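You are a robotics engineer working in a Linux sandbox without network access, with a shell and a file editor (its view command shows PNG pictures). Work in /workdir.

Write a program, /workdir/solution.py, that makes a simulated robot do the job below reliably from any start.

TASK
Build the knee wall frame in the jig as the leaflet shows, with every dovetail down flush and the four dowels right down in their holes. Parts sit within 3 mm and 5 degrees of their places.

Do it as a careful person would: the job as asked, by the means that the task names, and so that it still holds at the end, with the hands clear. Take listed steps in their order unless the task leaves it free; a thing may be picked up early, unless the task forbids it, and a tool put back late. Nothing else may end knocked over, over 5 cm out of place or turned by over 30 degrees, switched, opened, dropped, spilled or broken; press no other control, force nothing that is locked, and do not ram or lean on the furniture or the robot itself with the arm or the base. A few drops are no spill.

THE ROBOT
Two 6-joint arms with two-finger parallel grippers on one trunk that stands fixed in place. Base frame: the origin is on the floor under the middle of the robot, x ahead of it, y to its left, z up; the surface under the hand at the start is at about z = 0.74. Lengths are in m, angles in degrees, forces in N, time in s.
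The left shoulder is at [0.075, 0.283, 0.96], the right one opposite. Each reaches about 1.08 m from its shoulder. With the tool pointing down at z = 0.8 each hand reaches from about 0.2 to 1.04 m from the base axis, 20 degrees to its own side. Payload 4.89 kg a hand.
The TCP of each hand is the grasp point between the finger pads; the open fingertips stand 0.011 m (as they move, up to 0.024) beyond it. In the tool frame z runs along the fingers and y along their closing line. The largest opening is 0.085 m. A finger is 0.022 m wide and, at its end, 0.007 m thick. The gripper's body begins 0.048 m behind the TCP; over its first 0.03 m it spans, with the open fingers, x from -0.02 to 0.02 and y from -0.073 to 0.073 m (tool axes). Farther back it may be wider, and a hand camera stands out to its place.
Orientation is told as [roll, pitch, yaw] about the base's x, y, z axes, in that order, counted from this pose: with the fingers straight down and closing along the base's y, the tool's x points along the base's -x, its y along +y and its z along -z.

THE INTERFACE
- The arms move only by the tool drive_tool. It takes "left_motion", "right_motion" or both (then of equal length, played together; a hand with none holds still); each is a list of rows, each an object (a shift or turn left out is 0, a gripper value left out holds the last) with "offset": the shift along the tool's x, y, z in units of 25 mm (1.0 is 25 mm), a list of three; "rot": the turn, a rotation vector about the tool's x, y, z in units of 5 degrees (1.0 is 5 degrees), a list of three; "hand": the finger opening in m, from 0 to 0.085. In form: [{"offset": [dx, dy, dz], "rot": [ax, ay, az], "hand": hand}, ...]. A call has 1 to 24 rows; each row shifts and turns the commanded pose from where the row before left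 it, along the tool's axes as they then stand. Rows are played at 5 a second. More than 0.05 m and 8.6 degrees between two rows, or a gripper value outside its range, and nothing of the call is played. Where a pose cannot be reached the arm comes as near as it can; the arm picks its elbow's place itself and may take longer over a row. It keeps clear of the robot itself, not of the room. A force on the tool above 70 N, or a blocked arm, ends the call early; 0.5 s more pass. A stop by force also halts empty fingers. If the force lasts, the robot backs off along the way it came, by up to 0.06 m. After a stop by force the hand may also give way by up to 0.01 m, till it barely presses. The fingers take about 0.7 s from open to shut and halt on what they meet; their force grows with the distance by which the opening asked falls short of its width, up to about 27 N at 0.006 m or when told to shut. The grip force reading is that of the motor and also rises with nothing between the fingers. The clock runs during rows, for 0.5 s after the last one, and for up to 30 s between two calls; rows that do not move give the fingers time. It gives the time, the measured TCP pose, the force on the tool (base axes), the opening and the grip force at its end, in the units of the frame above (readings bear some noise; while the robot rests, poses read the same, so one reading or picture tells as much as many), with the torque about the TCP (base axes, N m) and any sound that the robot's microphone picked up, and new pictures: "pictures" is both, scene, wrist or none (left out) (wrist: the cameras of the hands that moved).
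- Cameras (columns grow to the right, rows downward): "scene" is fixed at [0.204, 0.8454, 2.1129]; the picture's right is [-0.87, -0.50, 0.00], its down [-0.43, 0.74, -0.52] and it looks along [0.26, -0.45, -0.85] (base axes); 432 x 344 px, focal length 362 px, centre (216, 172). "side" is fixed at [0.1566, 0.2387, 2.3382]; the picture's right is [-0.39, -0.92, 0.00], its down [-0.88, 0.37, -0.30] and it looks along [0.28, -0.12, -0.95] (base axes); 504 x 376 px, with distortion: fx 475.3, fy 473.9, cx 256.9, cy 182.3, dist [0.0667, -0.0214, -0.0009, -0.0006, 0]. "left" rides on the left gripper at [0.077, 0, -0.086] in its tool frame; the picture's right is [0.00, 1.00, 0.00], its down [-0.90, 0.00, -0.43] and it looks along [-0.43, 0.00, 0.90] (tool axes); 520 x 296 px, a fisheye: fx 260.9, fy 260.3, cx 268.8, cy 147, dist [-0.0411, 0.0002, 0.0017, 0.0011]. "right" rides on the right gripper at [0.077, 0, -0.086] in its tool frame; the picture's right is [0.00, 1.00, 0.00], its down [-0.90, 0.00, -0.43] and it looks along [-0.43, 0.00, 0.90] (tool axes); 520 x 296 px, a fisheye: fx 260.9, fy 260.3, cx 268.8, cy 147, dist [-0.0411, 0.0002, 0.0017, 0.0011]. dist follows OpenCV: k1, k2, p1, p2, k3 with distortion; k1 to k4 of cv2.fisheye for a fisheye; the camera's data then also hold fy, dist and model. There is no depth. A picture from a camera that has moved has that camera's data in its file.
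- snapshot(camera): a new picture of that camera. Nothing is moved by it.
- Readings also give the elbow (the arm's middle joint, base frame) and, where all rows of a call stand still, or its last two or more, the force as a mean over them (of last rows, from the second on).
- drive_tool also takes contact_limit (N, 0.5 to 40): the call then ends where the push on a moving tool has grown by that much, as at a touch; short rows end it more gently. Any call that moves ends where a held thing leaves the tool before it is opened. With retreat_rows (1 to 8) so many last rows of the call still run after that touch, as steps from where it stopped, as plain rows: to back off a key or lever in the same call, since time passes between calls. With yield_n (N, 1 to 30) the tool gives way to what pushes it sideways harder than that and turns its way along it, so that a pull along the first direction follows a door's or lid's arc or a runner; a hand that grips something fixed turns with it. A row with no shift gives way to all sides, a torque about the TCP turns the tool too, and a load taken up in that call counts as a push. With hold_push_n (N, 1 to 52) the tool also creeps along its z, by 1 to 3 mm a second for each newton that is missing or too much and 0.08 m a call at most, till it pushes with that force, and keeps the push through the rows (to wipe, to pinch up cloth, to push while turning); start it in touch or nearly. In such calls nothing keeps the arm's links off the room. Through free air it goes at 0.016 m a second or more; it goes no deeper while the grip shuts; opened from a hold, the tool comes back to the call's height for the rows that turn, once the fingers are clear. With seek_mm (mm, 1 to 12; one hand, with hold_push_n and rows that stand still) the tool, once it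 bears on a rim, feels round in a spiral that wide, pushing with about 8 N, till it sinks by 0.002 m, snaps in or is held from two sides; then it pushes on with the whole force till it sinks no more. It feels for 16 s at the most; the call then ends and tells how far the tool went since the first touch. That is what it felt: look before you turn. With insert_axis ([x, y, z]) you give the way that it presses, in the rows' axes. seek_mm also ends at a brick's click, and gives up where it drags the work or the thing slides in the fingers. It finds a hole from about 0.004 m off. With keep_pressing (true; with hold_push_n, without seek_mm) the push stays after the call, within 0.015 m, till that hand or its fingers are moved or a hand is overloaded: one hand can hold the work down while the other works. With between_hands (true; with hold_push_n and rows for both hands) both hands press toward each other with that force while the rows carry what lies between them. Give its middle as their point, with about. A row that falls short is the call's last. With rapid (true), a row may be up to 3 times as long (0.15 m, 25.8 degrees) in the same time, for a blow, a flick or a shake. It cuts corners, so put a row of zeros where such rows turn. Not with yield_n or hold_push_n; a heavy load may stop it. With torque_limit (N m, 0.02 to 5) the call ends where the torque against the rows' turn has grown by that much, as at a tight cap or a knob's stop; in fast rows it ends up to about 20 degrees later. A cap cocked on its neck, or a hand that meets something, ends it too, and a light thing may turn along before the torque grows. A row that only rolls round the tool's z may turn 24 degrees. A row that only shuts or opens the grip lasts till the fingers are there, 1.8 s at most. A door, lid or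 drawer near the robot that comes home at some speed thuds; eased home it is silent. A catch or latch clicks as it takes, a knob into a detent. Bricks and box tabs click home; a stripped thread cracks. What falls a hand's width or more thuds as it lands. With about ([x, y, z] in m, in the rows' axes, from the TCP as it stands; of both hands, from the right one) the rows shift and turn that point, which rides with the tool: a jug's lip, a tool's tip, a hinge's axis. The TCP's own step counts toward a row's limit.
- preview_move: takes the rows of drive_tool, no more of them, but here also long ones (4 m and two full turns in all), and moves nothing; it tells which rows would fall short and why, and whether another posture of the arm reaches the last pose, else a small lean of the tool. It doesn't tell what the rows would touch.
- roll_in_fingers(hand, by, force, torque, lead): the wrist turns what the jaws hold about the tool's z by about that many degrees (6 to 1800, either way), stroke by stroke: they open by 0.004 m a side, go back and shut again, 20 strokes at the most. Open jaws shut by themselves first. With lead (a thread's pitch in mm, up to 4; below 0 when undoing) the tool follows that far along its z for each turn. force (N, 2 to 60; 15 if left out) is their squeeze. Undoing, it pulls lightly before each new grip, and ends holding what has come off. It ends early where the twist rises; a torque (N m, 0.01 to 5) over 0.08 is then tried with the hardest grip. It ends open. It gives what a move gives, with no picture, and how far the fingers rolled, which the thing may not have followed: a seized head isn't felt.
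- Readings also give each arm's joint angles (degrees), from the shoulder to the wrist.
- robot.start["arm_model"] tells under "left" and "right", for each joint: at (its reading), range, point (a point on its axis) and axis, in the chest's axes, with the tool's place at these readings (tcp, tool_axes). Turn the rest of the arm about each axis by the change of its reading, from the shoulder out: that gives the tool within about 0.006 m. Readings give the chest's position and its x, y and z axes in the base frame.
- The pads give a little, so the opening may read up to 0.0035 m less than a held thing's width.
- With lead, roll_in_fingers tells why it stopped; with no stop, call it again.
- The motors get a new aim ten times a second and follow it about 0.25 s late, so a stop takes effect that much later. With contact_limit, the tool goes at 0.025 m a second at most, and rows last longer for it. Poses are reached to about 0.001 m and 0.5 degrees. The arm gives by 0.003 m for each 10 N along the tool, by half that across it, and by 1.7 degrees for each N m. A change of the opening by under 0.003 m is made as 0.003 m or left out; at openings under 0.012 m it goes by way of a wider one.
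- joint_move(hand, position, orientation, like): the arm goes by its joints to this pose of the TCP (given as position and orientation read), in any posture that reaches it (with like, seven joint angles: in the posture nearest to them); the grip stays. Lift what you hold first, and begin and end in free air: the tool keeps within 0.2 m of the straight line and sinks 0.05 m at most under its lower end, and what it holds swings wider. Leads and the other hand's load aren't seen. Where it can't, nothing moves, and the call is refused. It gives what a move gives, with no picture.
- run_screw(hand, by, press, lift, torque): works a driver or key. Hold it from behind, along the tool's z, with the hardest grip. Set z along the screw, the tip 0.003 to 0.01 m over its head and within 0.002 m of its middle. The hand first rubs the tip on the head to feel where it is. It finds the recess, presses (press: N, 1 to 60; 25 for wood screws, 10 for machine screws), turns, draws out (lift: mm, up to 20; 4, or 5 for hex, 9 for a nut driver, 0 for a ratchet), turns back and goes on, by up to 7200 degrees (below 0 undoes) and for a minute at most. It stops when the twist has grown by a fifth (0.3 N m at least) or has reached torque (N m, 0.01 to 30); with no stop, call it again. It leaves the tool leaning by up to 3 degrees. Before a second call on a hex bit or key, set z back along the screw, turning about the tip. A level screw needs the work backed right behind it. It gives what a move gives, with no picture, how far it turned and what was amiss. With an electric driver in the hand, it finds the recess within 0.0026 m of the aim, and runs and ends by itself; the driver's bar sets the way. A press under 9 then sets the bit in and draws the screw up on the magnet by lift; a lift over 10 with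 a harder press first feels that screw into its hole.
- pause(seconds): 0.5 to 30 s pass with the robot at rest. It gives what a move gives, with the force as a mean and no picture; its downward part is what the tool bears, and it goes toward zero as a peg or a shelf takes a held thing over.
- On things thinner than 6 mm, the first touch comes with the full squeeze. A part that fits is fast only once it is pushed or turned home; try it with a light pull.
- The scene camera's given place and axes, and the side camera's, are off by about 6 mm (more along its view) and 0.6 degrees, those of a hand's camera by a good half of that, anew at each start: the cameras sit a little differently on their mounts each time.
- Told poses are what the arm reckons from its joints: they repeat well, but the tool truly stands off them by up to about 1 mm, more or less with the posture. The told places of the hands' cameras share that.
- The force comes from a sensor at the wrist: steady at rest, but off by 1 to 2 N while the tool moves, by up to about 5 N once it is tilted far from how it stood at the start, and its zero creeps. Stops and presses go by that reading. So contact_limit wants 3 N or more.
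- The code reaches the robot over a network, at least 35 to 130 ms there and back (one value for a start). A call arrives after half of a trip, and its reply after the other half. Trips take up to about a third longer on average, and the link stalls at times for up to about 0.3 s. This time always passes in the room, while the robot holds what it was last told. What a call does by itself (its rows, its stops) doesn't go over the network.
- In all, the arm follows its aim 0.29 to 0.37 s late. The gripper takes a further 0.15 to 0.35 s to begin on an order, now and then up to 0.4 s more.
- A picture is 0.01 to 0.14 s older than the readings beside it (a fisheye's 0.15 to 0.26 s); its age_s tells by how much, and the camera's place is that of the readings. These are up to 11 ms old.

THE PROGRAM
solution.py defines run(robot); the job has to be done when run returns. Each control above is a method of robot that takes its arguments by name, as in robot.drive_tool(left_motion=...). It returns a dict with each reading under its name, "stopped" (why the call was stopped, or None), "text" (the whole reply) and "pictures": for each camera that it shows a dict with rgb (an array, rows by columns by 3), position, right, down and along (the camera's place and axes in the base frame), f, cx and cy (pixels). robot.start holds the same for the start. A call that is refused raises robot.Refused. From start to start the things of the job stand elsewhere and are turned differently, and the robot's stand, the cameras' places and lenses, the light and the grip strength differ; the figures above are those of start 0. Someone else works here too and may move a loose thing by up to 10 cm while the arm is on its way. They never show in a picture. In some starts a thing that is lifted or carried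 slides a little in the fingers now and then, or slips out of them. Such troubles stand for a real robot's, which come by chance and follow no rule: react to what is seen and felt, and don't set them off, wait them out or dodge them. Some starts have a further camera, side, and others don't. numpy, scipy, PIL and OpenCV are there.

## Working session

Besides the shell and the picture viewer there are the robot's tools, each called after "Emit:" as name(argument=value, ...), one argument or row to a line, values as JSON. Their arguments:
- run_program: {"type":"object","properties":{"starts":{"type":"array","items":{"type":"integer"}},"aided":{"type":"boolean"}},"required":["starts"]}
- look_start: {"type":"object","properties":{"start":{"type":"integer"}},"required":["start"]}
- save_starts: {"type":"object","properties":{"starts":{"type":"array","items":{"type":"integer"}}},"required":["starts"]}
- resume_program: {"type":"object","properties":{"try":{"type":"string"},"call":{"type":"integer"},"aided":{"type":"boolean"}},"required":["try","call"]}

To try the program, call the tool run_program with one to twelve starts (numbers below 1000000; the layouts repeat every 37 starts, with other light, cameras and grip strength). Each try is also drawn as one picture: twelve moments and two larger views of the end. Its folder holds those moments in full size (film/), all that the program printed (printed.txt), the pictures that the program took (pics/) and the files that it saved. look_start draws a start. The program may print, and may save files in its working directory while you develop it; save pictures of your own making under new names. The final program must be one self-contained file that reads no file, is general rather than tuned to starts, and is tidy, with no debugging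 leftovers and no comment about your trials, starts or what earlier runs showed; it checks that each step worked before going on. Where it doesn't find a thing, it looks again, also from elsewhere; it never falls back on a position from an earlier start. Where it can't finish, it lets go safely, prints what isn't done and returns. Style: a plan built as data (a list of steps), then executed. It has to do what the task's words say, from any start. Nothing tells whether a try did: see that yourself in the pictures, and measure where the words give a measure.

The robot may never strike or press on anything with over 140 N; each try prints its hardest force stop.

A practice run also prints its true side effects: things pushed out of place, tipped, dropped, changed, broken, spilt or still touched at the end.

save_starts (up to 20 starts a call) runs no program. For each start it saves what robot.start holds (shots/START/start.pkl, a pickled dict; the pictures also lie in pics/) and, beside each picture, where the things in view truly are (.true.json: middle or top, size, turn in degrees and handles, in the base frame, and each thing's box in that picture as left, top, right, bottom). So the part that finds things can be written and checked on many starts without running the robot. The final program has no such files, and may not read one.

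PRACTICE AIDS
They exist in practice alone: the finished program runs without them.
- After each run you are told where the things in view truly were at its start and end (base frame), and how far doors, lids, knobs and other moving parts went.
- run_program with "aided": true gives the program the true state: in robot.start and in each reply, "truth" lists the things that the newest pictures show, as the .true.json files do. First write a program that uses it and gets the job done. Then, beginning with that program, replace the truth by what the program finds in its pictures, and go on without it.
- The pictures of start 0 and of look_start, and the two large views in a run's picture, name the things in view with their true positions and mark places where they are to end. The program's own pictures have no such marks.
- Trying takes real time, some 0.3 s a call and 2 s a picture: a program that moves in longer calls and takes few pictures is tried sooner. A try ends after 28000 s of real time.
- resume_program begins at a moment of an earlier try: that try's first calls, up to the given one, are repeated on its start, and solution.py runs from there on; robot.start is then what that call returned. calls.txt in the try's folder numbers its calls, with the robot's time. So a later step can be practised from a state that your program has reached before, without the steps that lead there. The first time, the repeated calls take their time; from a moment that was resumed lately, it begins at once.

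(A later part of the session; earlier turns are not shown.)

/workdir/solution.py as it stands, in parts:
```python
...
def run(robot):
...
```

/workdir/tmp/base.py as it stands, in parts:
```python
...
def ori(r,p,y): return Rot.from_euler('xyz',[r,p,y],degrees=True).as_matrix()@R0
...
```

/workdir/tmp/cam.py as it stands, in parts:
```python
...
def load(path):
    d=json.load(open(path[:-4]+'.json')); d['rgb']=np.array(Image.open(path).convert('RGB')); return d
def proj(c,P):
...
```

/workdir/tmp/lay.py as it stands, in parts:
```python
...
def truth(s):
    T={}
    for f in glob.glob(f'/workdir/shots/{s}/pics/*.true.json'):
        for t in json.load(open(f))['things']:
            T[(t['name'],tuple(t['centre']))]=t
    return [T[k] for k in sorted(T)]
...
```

View /workdir/tmp/a.png

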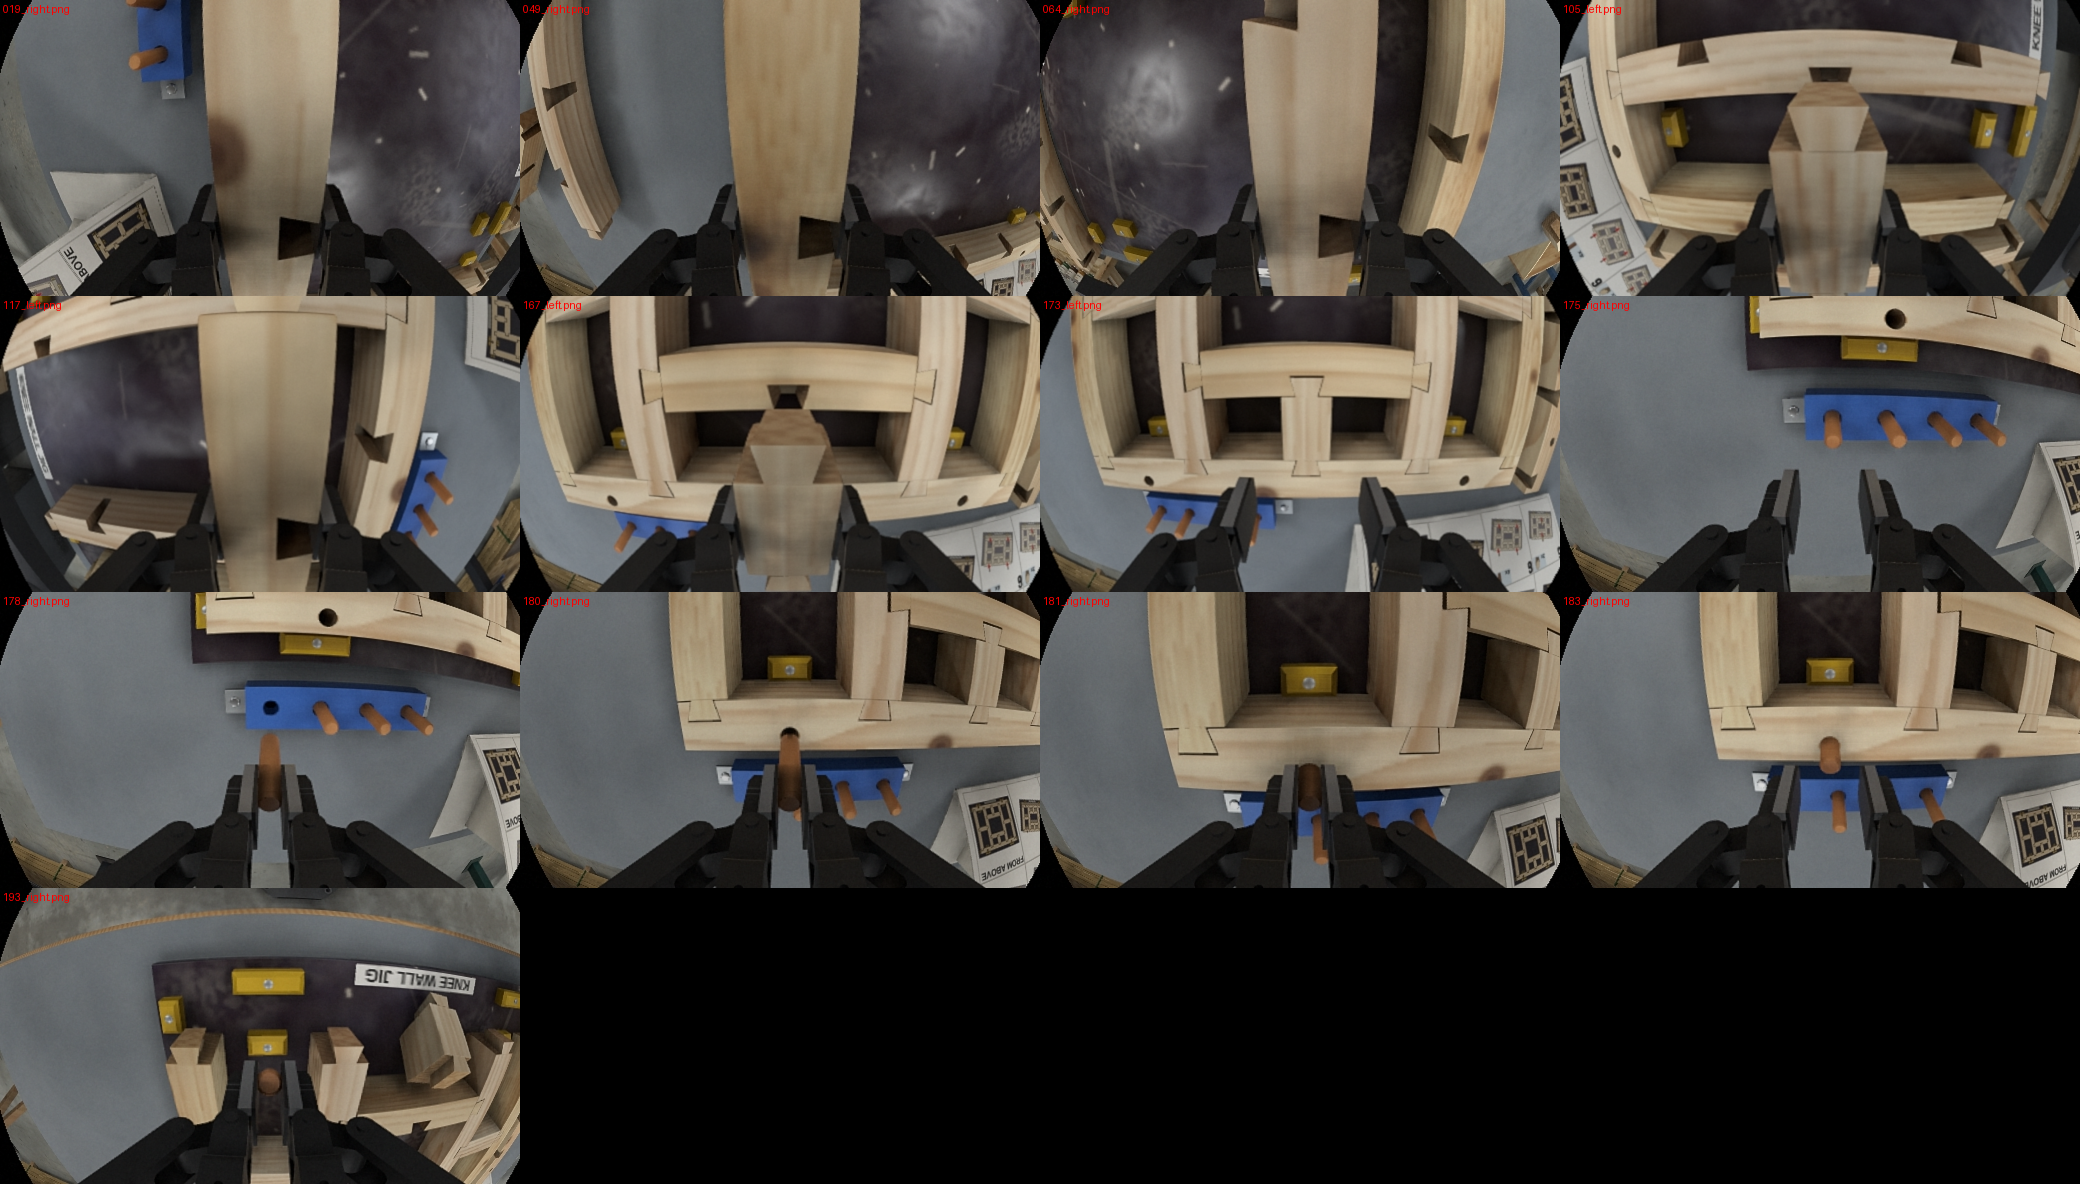

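```bash
cd /workdir && cat > tmp/fm.py <<'E'
import pickle,sys,numpy as np,itertools
sys.path.insert(0,'tmp')
from cam import *
from base import ori
def mask(c,g):
    tip=0.024-0.0572*(0.995-np.sqrt(1-(g/2/0.0572-0.1)**2))
    y=g/2
    hulls=[[(0.013,y-0.002,tip+0.002),(0.013,y+0.010,tip+0.002),(0.016,y+0.015,tip-0.035),(0.016,y-0.002,tip-0.045)],
           [(0.02,y-0.001,tip-0.036),(0.02,y+0.034,tip-0.032),(0.02,0.075,-0.075),(0.02,0.008,-0.07)]]
    R=np.array([[0,1,0],[-0.903,0,-0.43],[-0.43,0,0.903]])
    d=dict(c,right=R[0],down=R[1],along=R[2],position=np.array([0.077,0,-0.086]))
    im=c['rgb'].copy()
    for h in hulls:
        for s in(1,-1):
            P=np.array([(k*x,s*yy,z) for x,yy,z in h for k in(1,-1)])
            q=proj(d,P)
            cv2.polylines(im,[cv2.convexHull(np.int32(q))],True,(255,0,0))
    return im
st,out=pickle.load(open(f'runs/006_start33/survey.pkl','rb'))
ims=[mask(out[2][1]['pictures']['right'],0.0853),mask(out[10][1]['pictures']['left'],0.0853)]
for n,g in(('173_left',0.052),('175_right',0.03),('178_right',0.012),('167_left',0.038)):
    ims.append(mask(load(f'runs/005_start0/pics/{n}.png'),g))
W=np.vstack([np.hstack(ims[i:i+2]) for i in range(0,6,2)])
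Image.fromarray(W).resize((1560,1332)).save('tmp/a.png')
c=out[2][1]['pictures']['right'];r=out[2][1]
Rt=ori(*r['right_orientation']); print(Rt.T@(np.array(c['position'])-r['right_position']),np.array([c['right'],c['down'],c['along']])@Rt, r['right_position'],c['position'],c['right'])
print((c['rgb'].max(2)<6)[[0,147,295]].argmin(1), 520-(c['rgb'].max(2)<6)[[0,147,295]][:,::-1].argmin(1))
E
python3 tmp/fm.py
```

```text
[ 0.07687302  0.00019049 -0.08655052] [[ 6.12772016e-04  1.00000906e+00 -5.88777068e-04]
 [-9.03247295e-01  1.81496802e-04 -4.29222252e-01]
 [-4.29220128e-01  8.52972346e-04  9.03238293e-01]] [0.789, -0.4996, 1.107] [ 0.7198 -0.4995  1.1998] [-0.0042  1.     -0.0011]
[30  0 32] [508 520 507]
```

View /workdir/tmp/a.png

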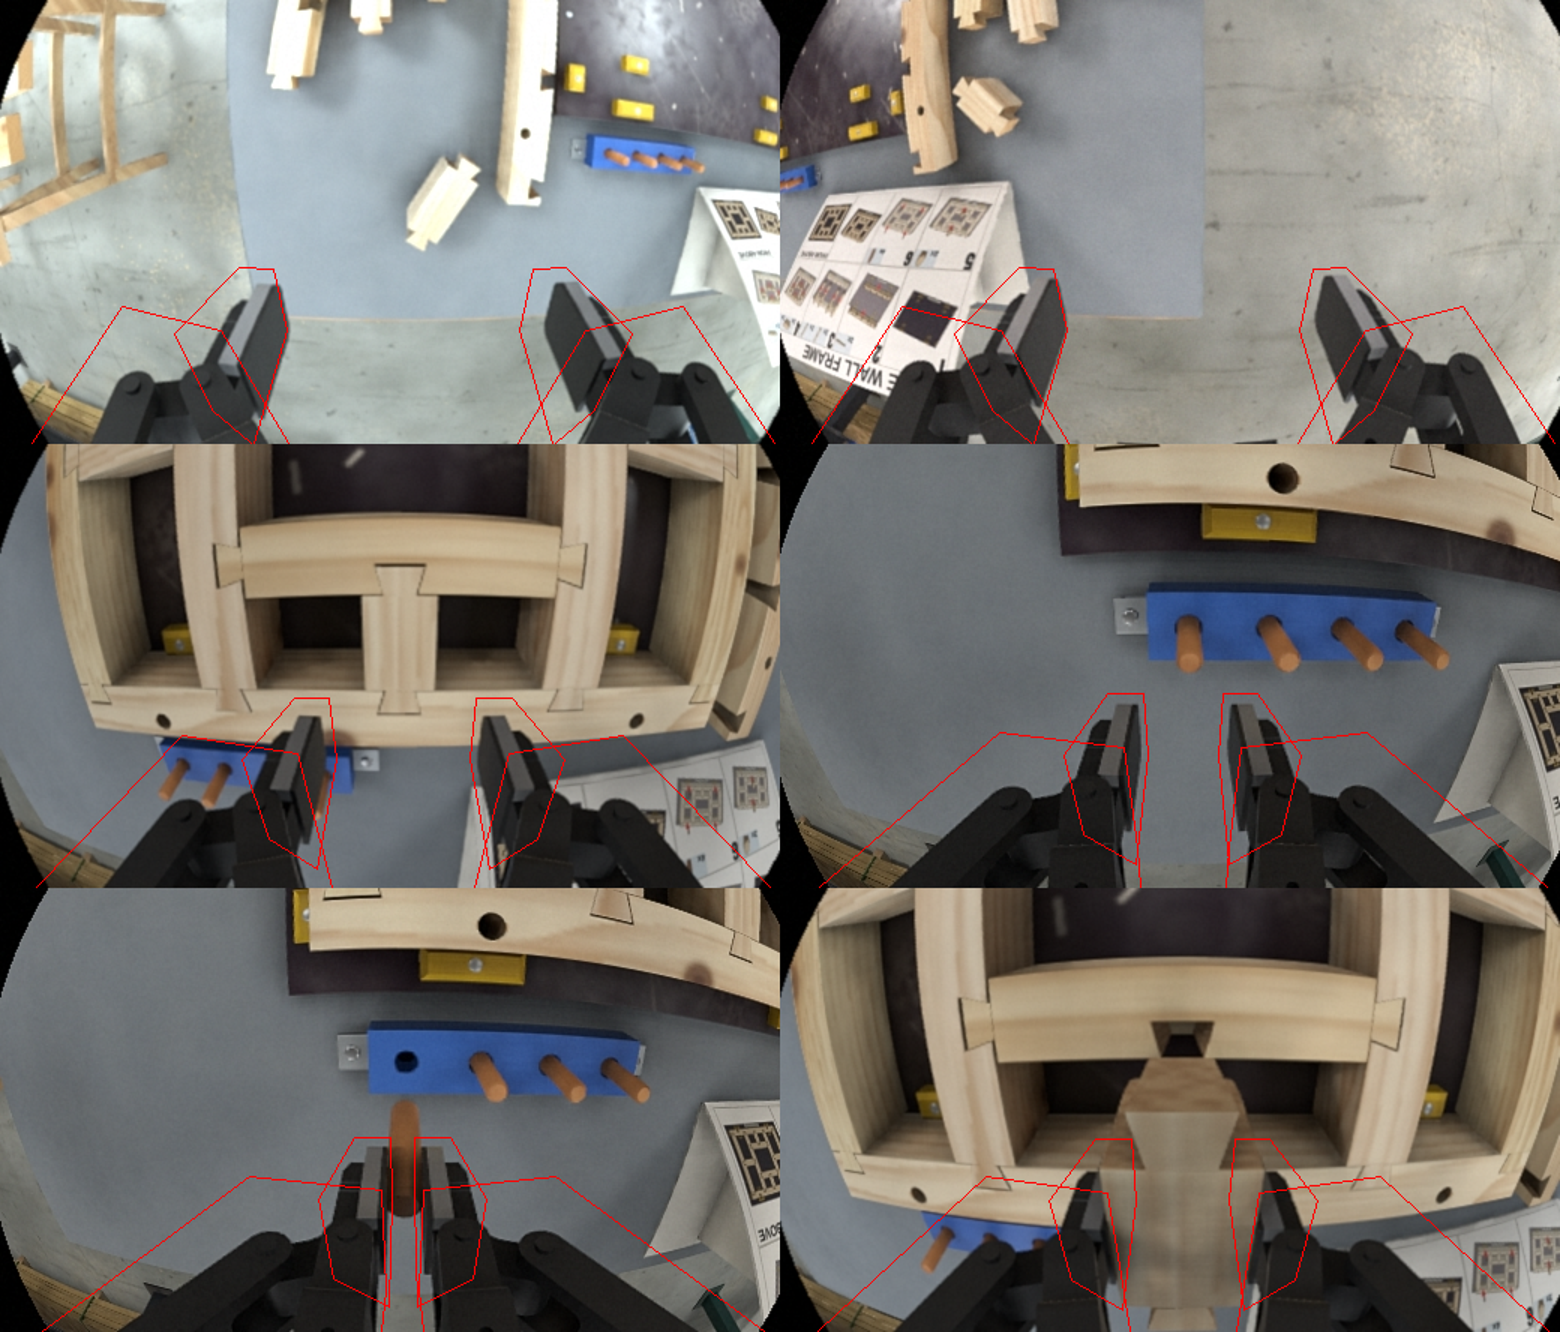

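```bash
mkdir -p /workdir/src && cd /workdir/src && cat > a_geo.py <<'E'
"""Builds the dovetailed knee wall frame in its jig and sets its four dowels.

Everything is found and measured with the two hand cameras, by fitting the known shapes of the
things to the edges in the pictures. Poses are 4 x 4 matrices, lengths are in m and angles in
degrees. A thing's origin is the middle of its top, with x along it and z up.
"""
from dataclasses import dataclass
from itertools import product

import cv2
import numpy as np
from scipy.spatial.transform import Rotation

TABLE = 0.74
WIDTH, HEIGHT, TAIL = 0.038, 0.063, 0.0145
BOARD = TABLE + 0.012
FRAME_TOP = BOARD + HEIGHT
DOWEL_RADIUS, DOWEL_LENGTH, HOLE_RADIUS, HOLE_DEPTH = 0.006, 0.065, 0.0064, 0.040
RACKED_DOWEL_TOP = TABLE + 0.070
WIDE_OPEN = 0.085


# ---------------------------------------------------------------- poses

def pose(x=0.0, y=0.0, z=0.0, roll=0.0, pitch=0.0, yaw=0.0):
    return compose(Rotation.from_euler("xyz", [roll, pitch, yaw], degrees=True).as_matrix(), (x, y, z))


def compose(rotation, position):
    matrix = np.eye(4)
    matrix[:3, :3], matrix[:3, 3] = rotation, position
    return matrix


def twisted(twist):
    """The pose for a shift (three values) and a rotation vector in degrees (three more)."""
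    return compose(cv2.Rodrigues(np.radians(twist[3:]))[0], twist[:3])


def twist_between(start, end):
    step = inverse(start) @ end
    return np.r_[step[:3, 3], Rotation.from_matrix(step[:3, :3]).as_rotvec(degrees=True)]


def inverse(matrix):
    return compose(matrix[:3, :3].T, -matrix[:3, :3].T @ matrix[:3, 3])


def apply(matrix, points):
    return np.asarray(points) @ matrix[:3, :3].T + matrix[:3, 3]


def raised(matrix, rise):
    return pose(z=rise) @ matrix


def unit(vectors):
    return vectors / (np.linalg.norm(vectors, axis=-1, keepdims=True) + 1e-12)


def ramp(values, low, high):
    return np.clip((values - low) / (high - low), 0, 1)


def wrap(angle):
    return (angle + 180) % 360 - 180


def heading(matrix):
    return np.degrees(np.arctan2(matrix[1, 0], matrix[0, 0]))


FINGERS_DOWN = pose(pitch=180)


# ---------------------------------------------------------------- shapes

@dataclass
class Edges:
    """Points on a thing's edges as one camera sees them, in the thing's own frame."""
    points: np.ndarray
    along: np.ndarray
    outward: np.ndarray
    weight: np.ndarray
    crosswise: np.ndarray


def trace(corners, spacing=0.003):
    """Points and directions along a closed outline that runs anticlockwise round the material."""
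    points, along = [], []
    for start, end in zip(corners, np.roll(corners, -1, axis=0)):
        length = np.linalg.norm(end - start)
        count = max(1, int((length - 0.003) / spacing))
        margin = min(0.0015 / length, 0.4)
        share = margin + (np.arange(count) + 0.5) / count * (1 - 2 * margin)
        points.append(start + share[:, None] * (end - start))
        along.append(np.tile((end - start) / length, (count, 1)))
    points, along = (np.pad(np.vstack(rows), ((0, 0), (0, 1))) for rows in (points, along))
    return points, along, np.cross(along, [0, 0, 1])


class Timber:
    """A member of the frame; sockets are given as (place along it, side)."""
    colour, contrast = (1, 0, 0), 0.10

    def __init__(self, name, body, sockets=(), tails=True):
        self.name, self.body, self.sockets, self.tails = name, body, sockets, tails
        self.length = body + 2 * TAIL * tails
        self.points, self.along, self.outward = trace(np.vstack([self._half(1), -self._half(-1)]))
        self.crosswise = np.abs(self.points[:, 1]) < WIDTH / 2 - 1e-4

    def _half(self, side):
        end, face, floor = self.body / 2, WIDTH / 2, WIDTH / 2 - 0.0153
        corners = [(end, face)]
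        for x in sorted((x * side for x, s in self.sockets if s == side), reverse=True):
            corners += [(x + 0.0087, face), (x + 0.0127, floor), (x - 0.0127, floor), (x - 0.0087, face)]
        corners.append((-end, face))
        if self.tails:
            corners += [(-end, 0.008), (-end - TAIL, 0.012), (-end - TAIL, -0.012), (-end, -0.008)]
        return np.array(corners)

    def edges(self, eye):
        """The top's outline. Where a side shows beyond it the edge is weaker and counts less."""
        sight = eye - self.points
        side_angle = HEIGHT * np.sum(sight * self.outward, axis=1) / np.sum(sight ** 2, axis=1)
        weight = np.select([side_angle < 0.003, side_angle < 0.014], [1.0, 0.05], 0.4)
        return Edges(self.points, self.along, self.outward, weight, self.crosswise)


class Jig:
    """The twelve chamfered stops; the origin is the middle of the finished frame's top."""
    colour, contrast = (1, 0, -1), 0.15
    stops = [(a * x, b * y, wide, long) for a in (1, -1) for b in (1, -1) for x, y, wide, long in
             [(0.2106, 0.160, 0.02, 0.06), (0.1514, 0.161, 0.02, 0.036), (0.181, 0.2507, 0.032, 0.02)]]
    profile = np.array([(0.0, -0.063), (0.0, -0.049), (0.0035, -0.041)])

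    def __init__(self):
        square = np.array([(1, 1), (-1, 1), (-1, -1), (1, -1)]) / 2
        self.outlines = [square * (wide, long) + (x, y) for x, y, wide, long in self.stops]
        self.points, self.along, self.outward = map(np.vstack, zip(*map(trace, self.outlines)))

    def edges(self, eye):
        rings = np.array([self.points - inset * self.outward + (0, 0, z) for inset, z in self.profile])
        sight = rings - eye
        outermost = np.argmax(np.sum(sight * self.outward, axis=2) / -sight[..., 2], axis=0)
        points = rings[outermost, np.arange(len(outermost))]
        return Edges(points, self.along, self.outward, np.where(outermost, 1.0, 0.1), self.along[:, 0] != 0)


class Dowel:
    """The silhouette of a dowel, as far down as it is exposed."""
    name, length, colour, contrast = "dowel", 2 * DOWEL_RADIUS, None, 0.08

    def __init__(self, exposed):
        self.exposed = exposed

    def edges(self, eye):
        toward = np.arctan2(eye[1], eye[0])
        depth = np.arange(0.004, self.exposed - 0.003, 0.002)
        graze = np.arccos(DOWEL_RADIUS / max(np.hypot(eye[0], eye[1]), DOWEL_RADIUS))
        arc = np.linspace(-1, 1, 9)
        runs = [(toward + graze + 0 * depth, depth, False), (toward - graze + 0 * depth, depth, False),
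                (toward + np.pi + arc, 0 * arc + DOWEL_CHAMFER, True)]
        if self.exposed >= DOWEL_LENGTH:
            runs.append((toward + arc, 0 * arc + DOWEL_LENGTH - DOWEL_CHAMFER, True))
        angle, depth = (np.concatenate([run[k] for run in runs]) for k in (0, 1))
        end = np.concatenate([np.full(len(run[0]), run[2]) for run in runs])
        radial = np.c_[np.cos(angle), np.sin(angle), 0 * angle]
        along = np.where(end[:, None], np.cross([0, 0, 1], radial), [0, 0, 1])
        return Edges(radial * DOWEL_RADIUS - np.outer(depth, [0, 0, 1]), along, radial, np.ones(len(end)), end)


class Hole:
    """The mouth of a dowel hole."""
    colour, contrast = (-1, 0, 0), 0.15

    def edges(self, eye):
        angle = np.linspace(0, 2 * np.pi, 24, endpoint=False)
        radial = np.c_[np.cos(angle), np.sin(angle), 0 * angle]
        return Edges(radial * HOLE_RADIUS, np.cross([0, 0, 1], radial), radial, np.ones(24), np.arange(24) % 2 > 0)


DOWEL_CHAMFER = 0.002
PLATE = Timber("wall plate", 0.480, [(x, 1) for x in (-0.221, -0.101, 0, 0.101, 0.221)], tails=False)
END_STUD = Timber("end stud", 0.323, [(0, 1)])
JAMB_STUD = Timber("jamb stud", 0.323, [(0, 1), (-0.088, -1), (0.088, -1)])
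HATCH_RAIL = Timber("hatch rail", 0.163, [(0, 1)])
NOGGING = Timber("nogging", 0.081)
JACK_STUD = Timber("jack stud", 0.054)
TIMBERS = (PLATE, END_STUD, JAMB_STUD, HATCH_RAIL, NOGGING, JACK_STUD)
DOWEL, RACKED_DOWEL, SET_DOWEL = Dowel(DOWEL_LENGTH), Dowel(0.038), Dowel(DOWEL_LENGTH - HOLE_DEPTH)
JIG, HOLE = Jig(), Hole()


@dataclass(eq=False)
class Thing:
    """A shape at a pose. Slack is how far a fit may move it, as a twist in its own frame."""
    shape: object
    pose: np.ndarray
    slack: tuple = (0.02, 0.02, 1e-5, 0.01, 0.01, 10)
    support: float = 0.0
E
cat > b_vis.py <<'E'


# ---------------------------------------------------------------- pictures

def fingertip_reach(opening):
    """How far the fingertips stand beyond the TCP."""
    return 0.024 - 0.0572 * (0.995 - np.sqrt(1 - (opening / 0.1144 - 0.1) ** 2))


@dataclass(eq=False)
class Camera:
    """What is learnt about a hand camera: the error of its mount and the colour it gives the table."""
    mount: np.ndarray
    grey: np.ndarray


class View:
    """One picture of a hand camera, with the tool's pose at that moment."""

    def __init__(self, camera, picture, tool, opening):
        self.camera, self.lens, self.tool, self.rgb = camera, picture, tool, picture["rgb"]
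        axes = np.array([picture["right"], picture["down"], picture["along"]]).T
        self.told = compose(Rotation.from_matrix(axes).as_matrix(), picture["position"])
        self.field = np.zeros(self.rgb.shape[:2], np.uint8)
        cv2.circle(self.field, (round(picture["cx"]), round(picture["cy"])), round(1.04 * picture["f"]), 1, -1)
        self.field[[0, 1, -2, -1]] = self.field[:, [0, 1, -2, -1]] = 0
        self.clear = self.field & ~self._fingers(opening)

    def _fingers(self, opening):
        tip, pad = fingertip_reach(opening), opening / 2
        finger = [(0.013, pad - 0.003, tip + 0.002), (0.013, pad + 0.010, tip + 0.002),
                  (0.016, pad + 0.015, tip - 0.035), (0.016, pad - 0.003, tip - 0.045)]
        links = [(0.02, pad - 0.001, tip - 0.04), (0.02, pad + 0.034, tip - 0.039),
                 (0.02, 0.075, -0.08), (0.02, 0.006, -0.07)]
        mask = np.zeros_like(self.field)
        for hull, side in product((finger, links), (1, -1)):
            corners = [(k * x, side * y, z) for x, y, z in hull for k in (1, -1)]
            pixels = self.project(apply(inverse(self.pose) @ self.tool, corners))
            cv2.fillConvexPoly(mask, cv2.convexHull(pixels.astype(np.int32)), 1)
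        return mask

    @property
    def pose(self):
        return self.told @ self.camera.mount

    @property
    def image(self):
        """The picture in units of the table's grey."""
        return self.rgb / self.camera.grey.astype(np.float32)

    def project(self, points):
        """Pixel indices (column, row) of points in the camera's frame."""
        lens = self.lens
        radius = np.hypot(points[..., 0], points[..., 1]) + 1e-12
        angle = np.minimum(np.arctan2(radius, points[..., 2]), 1.4)
        scale = angle * np.polyval([*lens["dist"][::-1], 1], angle ** 2) / radius
        return np.stack([lens["cx"] - 0.5 + lens["f"] * scale * points[..., 0],
                         lens["cy"] - 0.5 + lens["fy"] * scale * points[..., 1]], axis=-1).astype(np.float32)

    def look_at(self, points):
        """The colour at a grid of points in the base frame, and which of them are in clear view."""
        pixels = self.project(apply(inverse(self.pose), points))
        return (cv2.remap(self.image, pixels, None, cv2.INTER_LINEAR),
                cv2.remap(self.clear, pixels, None, cv2.INTER_NEAREST) > 0)


def table_grey(views):
    grid = Grid((0.7, 0), (0.4, 0.65), 0.01)
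    colours = np.vstack([colour[seen] for colour, seen in (view.look_at(grid.at(TABLE)) for view in views)])
    red = colours[:, 0]
    return np.median(colours[np.abs(red / np.median(red) - 1) < 0.15], axis=0) * views[0].camera.grey


# ---------------------------------------------------------------- fitting shapes to edges

@dataclass
class Match:
    """How far (in pixels) the edges in a picture lie from those of a thing, and what moves them."""
    offset: np.ndarray
    weight: np.ndarray
    found: np.ndarray
    crosswise: np.ndarray
    by_thing: np.ndarray
    by_camera: np.ndarray


def match_edges(view, image, camera, thing, reach, held):
    """Looks across each of the thing's edges for the strongest step within reach pixels."""
    shape, relative = thing.shape, inverse(camera) @ thing.pose
    edges = shape.edges(inverse(relative)[:3, 3])
    rotation, focal = relative[:3, :3], view.lens["f"]
    points = apply(relative, edges.points)
    pixels = view.project(points)
    seen = cv2.remap(view.field if held else view.clear, pixels[None], None, cv2.INTER_NEAREST)[0] > 0
    if seen.sum() < 4:
        return None
    points, pixels, rays = points[seen], pixels[seen], unit(points[seen])
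    normal = unit(np.cross(rays, edges.along[seen] @ rotation.T))
    normal *= np.sign(np.sum(normal * (edges.outward[seen] @ rotation.T), axis=1))[:, None]
    across = view.project(rays + normal / focal) - pixels
    along = view.project(rays + np.cross(normal, rays) / focal) - pixels
    steps = np.arange(-reach - 1, reach + 1.01, 0.25, dtype=np.float32)
    lines = pixels[:, None] + steps[:, None] * across[:, None]
    profile = sum(cv2.remap(image, lines + k * along[:, None], None, cv2.INTER_CUBIC) for k in (-1, 0, 1)) / 3
    drop = profile[:, :-6] - profile[:, 6:]
    drop = np.linalg.norm(drop, axis=2) * 0.7 if held or shape.colour is None else drop @ shape.colour
    peak = np.clip(drop.argmax(axis=1), 1, drop.shape[1] - 2)
    before, top, after = (drop[np.arange(len(peak)), peak + k] for k in (-1, 0, 1))
    found = (top > shape.contrast) & (top >= before) & (top >= after)
    offset = steps[3:-3][peak] + 0.125 * np.clip((before - after) / (before - 2 * top + after - 1e-9), -1, 1)
    gain = normal * focal / np.linalg.norm(points, axis=1)[:, None]
    own = gain @ rotation
    return Match(offset, edges.weight[seen], found, edges.crosswise[seen],
                 np.c_[own, np.radians(np.cross(edges.points[seen], own))],
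                 -np.c_[gain, np.radians(np.cross(points, gain))])


def fit(views, things, reaches=(6, 4, 3, 2, 2), calibrate=False, held=False):
    """Moves the things, and with calibrate the camera mounts, until their edges lie on those seen.

    Each thing's support is then the share of its edges that the pictures bear out.
    """
    cameras = list(dict.fromkeys(view.camera for view in views))
    wobble = (3e-4,) * 3 + (0.04,) * 3 if len(views) > 1 else (1e-6,) * 6
    mount = (0.004,) * 3 + (0.5,) * 3 if calibrate else (1e-6,) * 6
    slack = np.array([thing.slack for thing in things] + [wobble] * len(views) + [mount] * len(cameras))
    twists = np.zeros(slack.shape)
    poses, mounts = [thing.pose for thing in things], [camera.mount for camera in cameras]
    images = [view.image for view in views]
    for reach in reaches:
        normal, gradient = np.diag(slack.ravel() ** -2.0), -(twists / slack ** 2).ravel()
        tally = np.zeros((len(things), 2, 2))
        for (v, view), (t, thing) in product(enumerate(views, len(things)), enumerate(things)):
            match = match_edges(view, images[v - len(things)], view.pose @ twisted(twists[v]), thing, reach, held)
            if match is None:
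                continue
            blocks = (t, v, len(things) + len(views) + cameras.index(view.camera))
            columns = np.concatenate([6 * block + np.arange(6) for block in blocks])
            jacobian = np.hstack([match.by_thing, match.by_camera, match.by_camera])
            scale = reach / 4
            weight = match.weight * match.found / (scale ** 2 + match.offset ** 2)
            normal[np.ix_(columns, columns)] += jacobian.T @ (jacobian * weight[:, None])
            gradient[columns] += jacobian.T @ (weight * match.offset)
            near = match.found & (np.abs(match.offset) < 0.6 * reach)
            np.add.at(tally[t], match.crosswise.astype(int), np.c_[match.weight * near, match.weight])
        twists += np.linalg.solve(normal, gradient).reshape(-1, 6)
        for thing, start, twist, counts in zip(things, poses, twists, tally):
            thing.pose = start @ twisted(twist)
            thing.support = counts[:, 0] / (counts[:, 1] + 1)
        for camera, start, twist in zip(cameras, mounts, twists[-len(cameras):]):
            camera.mount = start @ twisted(twist)


# ---------------------------------------------------------------- searching the table

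class Grid:
    """A level raster over the table: rows run along y, columns along x."""

    def __init__(self, middle, half_size, cell=0.002):
        self.cell, self.corner = cell, np.subtract(middle, half_size)
        self.xy = np.dstack(np.meshgrid(*(np.arange(0, 2 * half, cell) for half in half_size))) + self.corner

    def at(self, z):
        return np.dstack([self.xy, np.full(self.xy.shape[:2], z)]).astype(np.float32)

    def fill(self, layer, corners, value):
        cv2.fillPoly(layer, [np.round((corners[:, :2] - self.corner) / self.cell).astype(np.int32)], value)


def woodiness(colour):
    return np.minimum(ramp(colour[..., 0], 1.0, 1.35), ramp(colour[..., 0] - colour[..., 2], 0.08, 0.24))


def yellowness(colour):
    return ramp((colour[..., 1] - colour[..., 2]) / (colour[..., 1] + 0.2), 0.3, 0.45)


def orangeness(colour):
    return ramp((colour[..., 0] - colour[..., 1]) / (colour[..., 0] + 0.1), 0.17, 0.26)


def evidence(views, points, quality):
    """A colour quality at a grid of points, one layer for each view; not a number where unseen."""
    return np.array([np.where(seen, quality(colour), np.nan) for colour, seen in
                     (view.look_at(points) for view in views)], np.float32)


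def agreed(layers):
    """What all views that see a point agree on: only a surface at that very point passes."""
    return np.nan_to_num(np.fmin.reduce(layers, axis=0))


def averaged(layers):
    return np.nansum(layers, axis=0) / (np.isfinite(layers).sum(axis=0) + 0.3)


def footprint(thing, margin=0.0):
    square = np.array([(1, 1, 0), (-1, 1, 0), (-1, -1, 0), (1, -1, 0)])
    width = min(WIDTH, thing.shape.length)
    return apply(thing.pose, square * (thing.shape.length / 2 + margin, width / 2 + margin, 0))


def find_jig(views):
    grid = Grid((0.65, 0), (0.5, 0.7), 0.004)
    yellow = averaged(evidence(views, grid.at(BOARD + 0.018), yellowness)).astype(np.float32)
    stencil, best = Grid((0, 0), (0.362, 0.362), grid.cell), (0.4, None)
    for yaw in range(-44, 45, 2):
        kernel = np.zeros(stencil.xy.shape[:2], np.float32)
        for outline in JIG.outlines:
            stencil.fill(kernel, apply(pose(yaw=yaw), np.pad(outline, ((0, 0), (0, 1)))), 1)
        _, score, _, (column, row) = cv2.minMaxLoc(cv2.filter2D(yellow, -1, kernel / kernel.sum()))
        if score > best[0]:
            best = score, Thing(JIG, pose(*grid.xy[row, column], FRAME_TOP, yaw=yaw))
    return best[1]


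def bar_scores(layer, cell, length, width):
    """For each cell, how well a bar along x with its middle there explains the layer."""
    def band(long, wide, dx=0.0, dy=0.0):
        size = tuple(2 * round(side / cell / 2 - 0.5) + 1 for side in (long, wide))
        return np.roll(cv2.blur(layer, size), (round(dy / cell), round(dx / cell)), axis=(0, 1))

    inside = np.minimum(*(band(length / 2 - 0.015, width - 0.01, k * (length / 4 - 0.008)) for k in (1, -1)))
    tips = sum(band(0.01, 0.014, k * (length / 2 - 0.008)) - band(0.01, 0.014, k * (length / 2 + 0.007))
               for k in (1, -1))
    sides = sum(band(length - 0.03, 0.006, 0, k * (width / 2 + 0.005)) for k in (1, -1))
    return 0.6 * inside + 0.2 * tips - 0.35 * sides


def find_bars(grid, layer, length, width=WIDTH):
    """Yields (score, x, y, yaw) of the best places for a bar of this size, the best first."""
    rows, columns = np.nonzero(cv2.erode(layer, np.ones((7, 7))) > 0.5)
    if not len(rows):
        return []
    found = []
    for yaw in np.arange(0, 180, np.clip(0.8 / length, 1.5, 6)):
        turn = cv2.getRotationMatrix2D((0, 0), yaw, 1)
        cells = np.c_[columns, rows] @ turn[:, :2].T
        turn[:, 2] = 40 - cells.min(axis=0)
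        size = np.ptp(cells, axis=0).astype(int) + 80
        scores = bar_scores(cv2.warpAffine(layer, turn, tuple(size)), grid.cell, length, width)
        peaks = np.argwhere((scores > 0.5) & (scores == cv2.dilate(scores, np.ones((15, 15)))))
        places = (peaks[:, ::-1] - turn[:, 2]) @ turn[:, :2] * grid.cell + grid.corner
        found += [(scores[tuple(peak)], *place, yaw) for peak, place in zip(peaks, places)]
    return sorted(found, reverse=True)


def socket_pattern(views, thing):
    """How much darker the places of the thing's sockets are than those where it should have none."""
    places = list(product({x for x, _ in thing.shape.sockets} | {0}, (1, -1)))
    if thing.shape is END_STUD:
        places += product((-0.088, 0.088), (1, -1))
    patch = np.array(list(product((-0.004, 0, 0.004), (0.009, 0.012), (0,))))
    points = np.array([apply(thing.pose, patch * (1, side, 1) + (x, 0, 0)) for x, side in places], np.float32)
    light = averaged(evidence(views, points, lambda colour: colour[..., 0]))
    light, cut = light.mean(axis=1), np.array([place in thing.shape.sockets for place in places])
    if not cut.any():
        return 1.0
    return float(np.mean(light[~cut]) + np.min(light[~cut])) / 2 - np.mean(light[cut])


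def find_timbers(views, grid, top, wanted, known=()):
    """Upright timbers of the wanted shapes with their tops at this height, other than known ones."""
    layer = agreed(evidence(views, grid.at(top), woodiness))
    for thing in known:
        grid.fill(layer, footprint(thing, 0.002), 0)
    timbers = []
    for length in sorted({shape.length for shape in wanted}, reverse=True):
        shapes = [shape for shape in dict.fromkeys(wanted) if shape.length == length]
        missing = sum(shape.length == length for shape in wanted)
        for score, x, y, yaw in find_bars(grid, layer, length):
            row, column = np.round(((x, y) - grid.corner) / grid.cell).astype(int)[::-1]
            if missing and layer[row, column] > 0:
                options = [Thing(shape, pose(x, y, top, yaw=yaw + turn)) for shape in shapes for turn in (0, 180)]
                timber = max(options, key=lambda option: socket_pattern(views, option))
                timber.score = score, socket_pattern(views, timber)
                grid.fill(layer, footprint(timber, 0.004), 0)
                timbers.append(timber)
                missing -= 1
    return timbers
E
cat > ../tmp/t1.py <<'E'
import sys,pickle,time
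sys.path.insert(0,'/workdir/tmp')
exec(open('/workdir/src/a_geo.py').read()+open('/workdir/src/b_vis.py').read())
from lay import truth
np.set_printoptions(linewidth=200,suppress=True,precision=2)
def tool(r,h): return pose(*r[h+'_position'],*r[h+'_orientation'])@FINGERS_DOWN
def getviews(s,err=None):
    st,out=pickle.load(open(f'/workdir/runs/006_start{s}/survey.pkl','rb'))
    cams={h:Camera(np.eye(4),np.ones(3)) for h in('right','left')}
    V=[View(cams[h],r['pictures'][h],tool(r,h),r[h+'_finger_gap']) for h,r in out]
    for c in cams.values(): c.grey=table_grey([v for v in V if v.camera is c])
    return cams,V
if __name__=='__main__':
  for s in map(int,sys.argv[1:]):
    t0=time.time(); cams,V=getviews(s)
    jig=find_jig(V); t1=time.time()
    fit(V,[jig],(8,8,6,4,3,2,2),calibrate=True); t2=time.time()
    print(s,'grey',[c.grey for c in cams.values()],'jig',jig.pose[:2,3]*1000,round(heading(jig.pose),2),jig.support,[twist_between(np.eye(4),c.mount)*[1e3,1e3,1e3,1,1,1] for c in cams.values()])
    g=Grid((0.72,0.03),(0.48,0.85))
    L=agreed(evidence(V,g.at(TABLE+HEIGHT),woodiness)); cv2.imwrite(f'/workdir/tmp/map{s}.png',(L*255).astype(np.uint8))
    T=find_timbers(V,g,TABLE+HEIGHT,TIMBERS*2); t3=time.time()
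    fit(V,[jig]+T,calibrate=True); t4=time.time()
    print('   jig',jig.pose[:2,3]*1000,round(heading(jig.pose),2),jig.support,[twist_between(np.eye(4),c.mount)*[1e3,1e3,1e3,1,1,1] for c in cams.values()],np.diff([t0,t1,t2,t3,t4]))
    tr=truth(s)
    for t in T:
        o=min(tr,key=lambda o:np.linalg.norm(o['centre'][:2]-t.pose[:2,3]))
        e=(t.pose[:2,3]-o['centre'][:2])*1000
        if len(sys.argv)<4 or t.shape.name not in o['name'] or np.abs(e).max()>1 or t.score[0]<0.8 or t.score[1]<0.3 or t.support.min()<0.6: print('    ',t.shape.name,o['name'],e,round(wrap(heading(t.pose)-o['yaw']),1),np.array(t.score),t.support)
    print('   n',len(T))
E
cd .. && python3 tmp/t1.py 6 24
```

```text
6 grey [array([136.66, 128.13, 123.88]), array([140.15, 137.85, 136.2 ])] jig [675.45 -50.06] -0.06 [0.98 0.94] [array([ 1.38, -0.38,  1.57, -0.02, -0.11,  0.12]), array([ 1.9 ,  2.5 , -3.2 ,  0.52, -0.32, -0.08])]
   jig [675.4 -50.1] -0.09 [0.97 0.84] [array([ 3.13, -0.67,  2.25, -0.03, -0.33,  0.11]), array([ 0.67,  2.17, -1.62,  0.49, -0.18, -0.07])] [0.5  0.21 4.65 0.69]
     wall plate wall plate [ 1.56 -0.21] 0.2 [0.79 0.92] [0.98 0.95]
     wall plate wall plate [-0.18 -0.79] -0.0 [0.55 0.7 ] [0.98 1.  ]
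     end stud end stud [1.3  0.15] 179.9 [0.96 1.05] [0.99 1.  ]
     end stud end stud [-0.1  -0.01] 179.6 [0.9  0.78] [0.99 1.  ]
     jamb stud jamb stud [-0.06 -0.62] -0.0 [0.78 0.89] [1.   0.99]
     end stud end stud [ 1.   75.53] 8.0 [0.5  0.13] [0.27 0.27]
     hatch rail hatch rail [ 0.12 -0.33] -179.7 [0.79 0.69] [0.99 0.99]
     nogging dovetailed nogging [-0.28 -0.67] -0.1 [0.71 1.  ] [0.99 0.97]
     nogging jamb stud [108.78 -12.85] 172.8 [0.51 1.  ] [0.46 0.22]
     jack stud jack stud [ 0.98 -0.77] 179.6 [0.78 1.  ] [0.99 0.98]
     jack stud end stud [-68.07 -62.28] 172.3 [0.65 1.  ] [0.99 0.5 ]
   n 11
24 grey [array([67.06, 63.  , 60.75]), array([90.92, 89.34, 87.89])] jig [525.02 150.12] -0.0 [0.99 0.96] [array([-3.64, -1.37,  2.01, -0.1 ,  0.09, -0.05]), array([ 1.7 ,  1.02,  0.27,  0.35, -0.45,  0.47])]
   jig [524.59 149.93] 0.01 [0.98 0.85] [array([-2.46, -1.55,  2.48, -0.07, -0.12, -0.11]), array([ 0.04,  0.33,  1.3 ,  0.37, -0.29,  0.51])] [0.47 0.21 4.55 0.74]
     wall plate wall plate [-0.63  0.03] -0.1 [0.86 1.03] [0.97 1.  ]
     wall plate wall plate [-0.08 -0.33] 0.3 [0.85 1.22] [0.99 0.98]
     end stud end stud [0.16 0.43] -180.0 [0.98 1.45] [0.99 0.98]
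     end stud end stud [-0.2   0.05] 180.0 [0.96 0.96] [0.99 0.99]
     jamb stud jamb stud [-0.22  0.34] 0.3 [0.92 1.37] [1.   0.99]
     jamb stud jamb stud [-0.47  0.67] -0.2 [0.89 0.98] [1.   0.99]
     hatch rail hatch rail [-0.77 -0.07] 179.9 [0.89 1.09] [0.99 0.99]
     hatch rail hatch rail [-0.46  0.17] -179.9 [0.87 1.42] [1.   0.99]
     nogging dovetailed nogging [ 0.18 -0.58] -0.5 [0.99 1.  ] [1.   0.98]
     nogging dovetailed nogging [-0.33  0.37] -0.3 [0.98 1.  ] [0.98 0.98]
     jack stud jack stud [-0.37  0.37] -179.7 [0.99 1.  ] [0.99 0.99]
     jack stud jack stud [-0.11 -0.08] 179.9 [0.94 1.  ] [0.92 0.95]
   n 12
```

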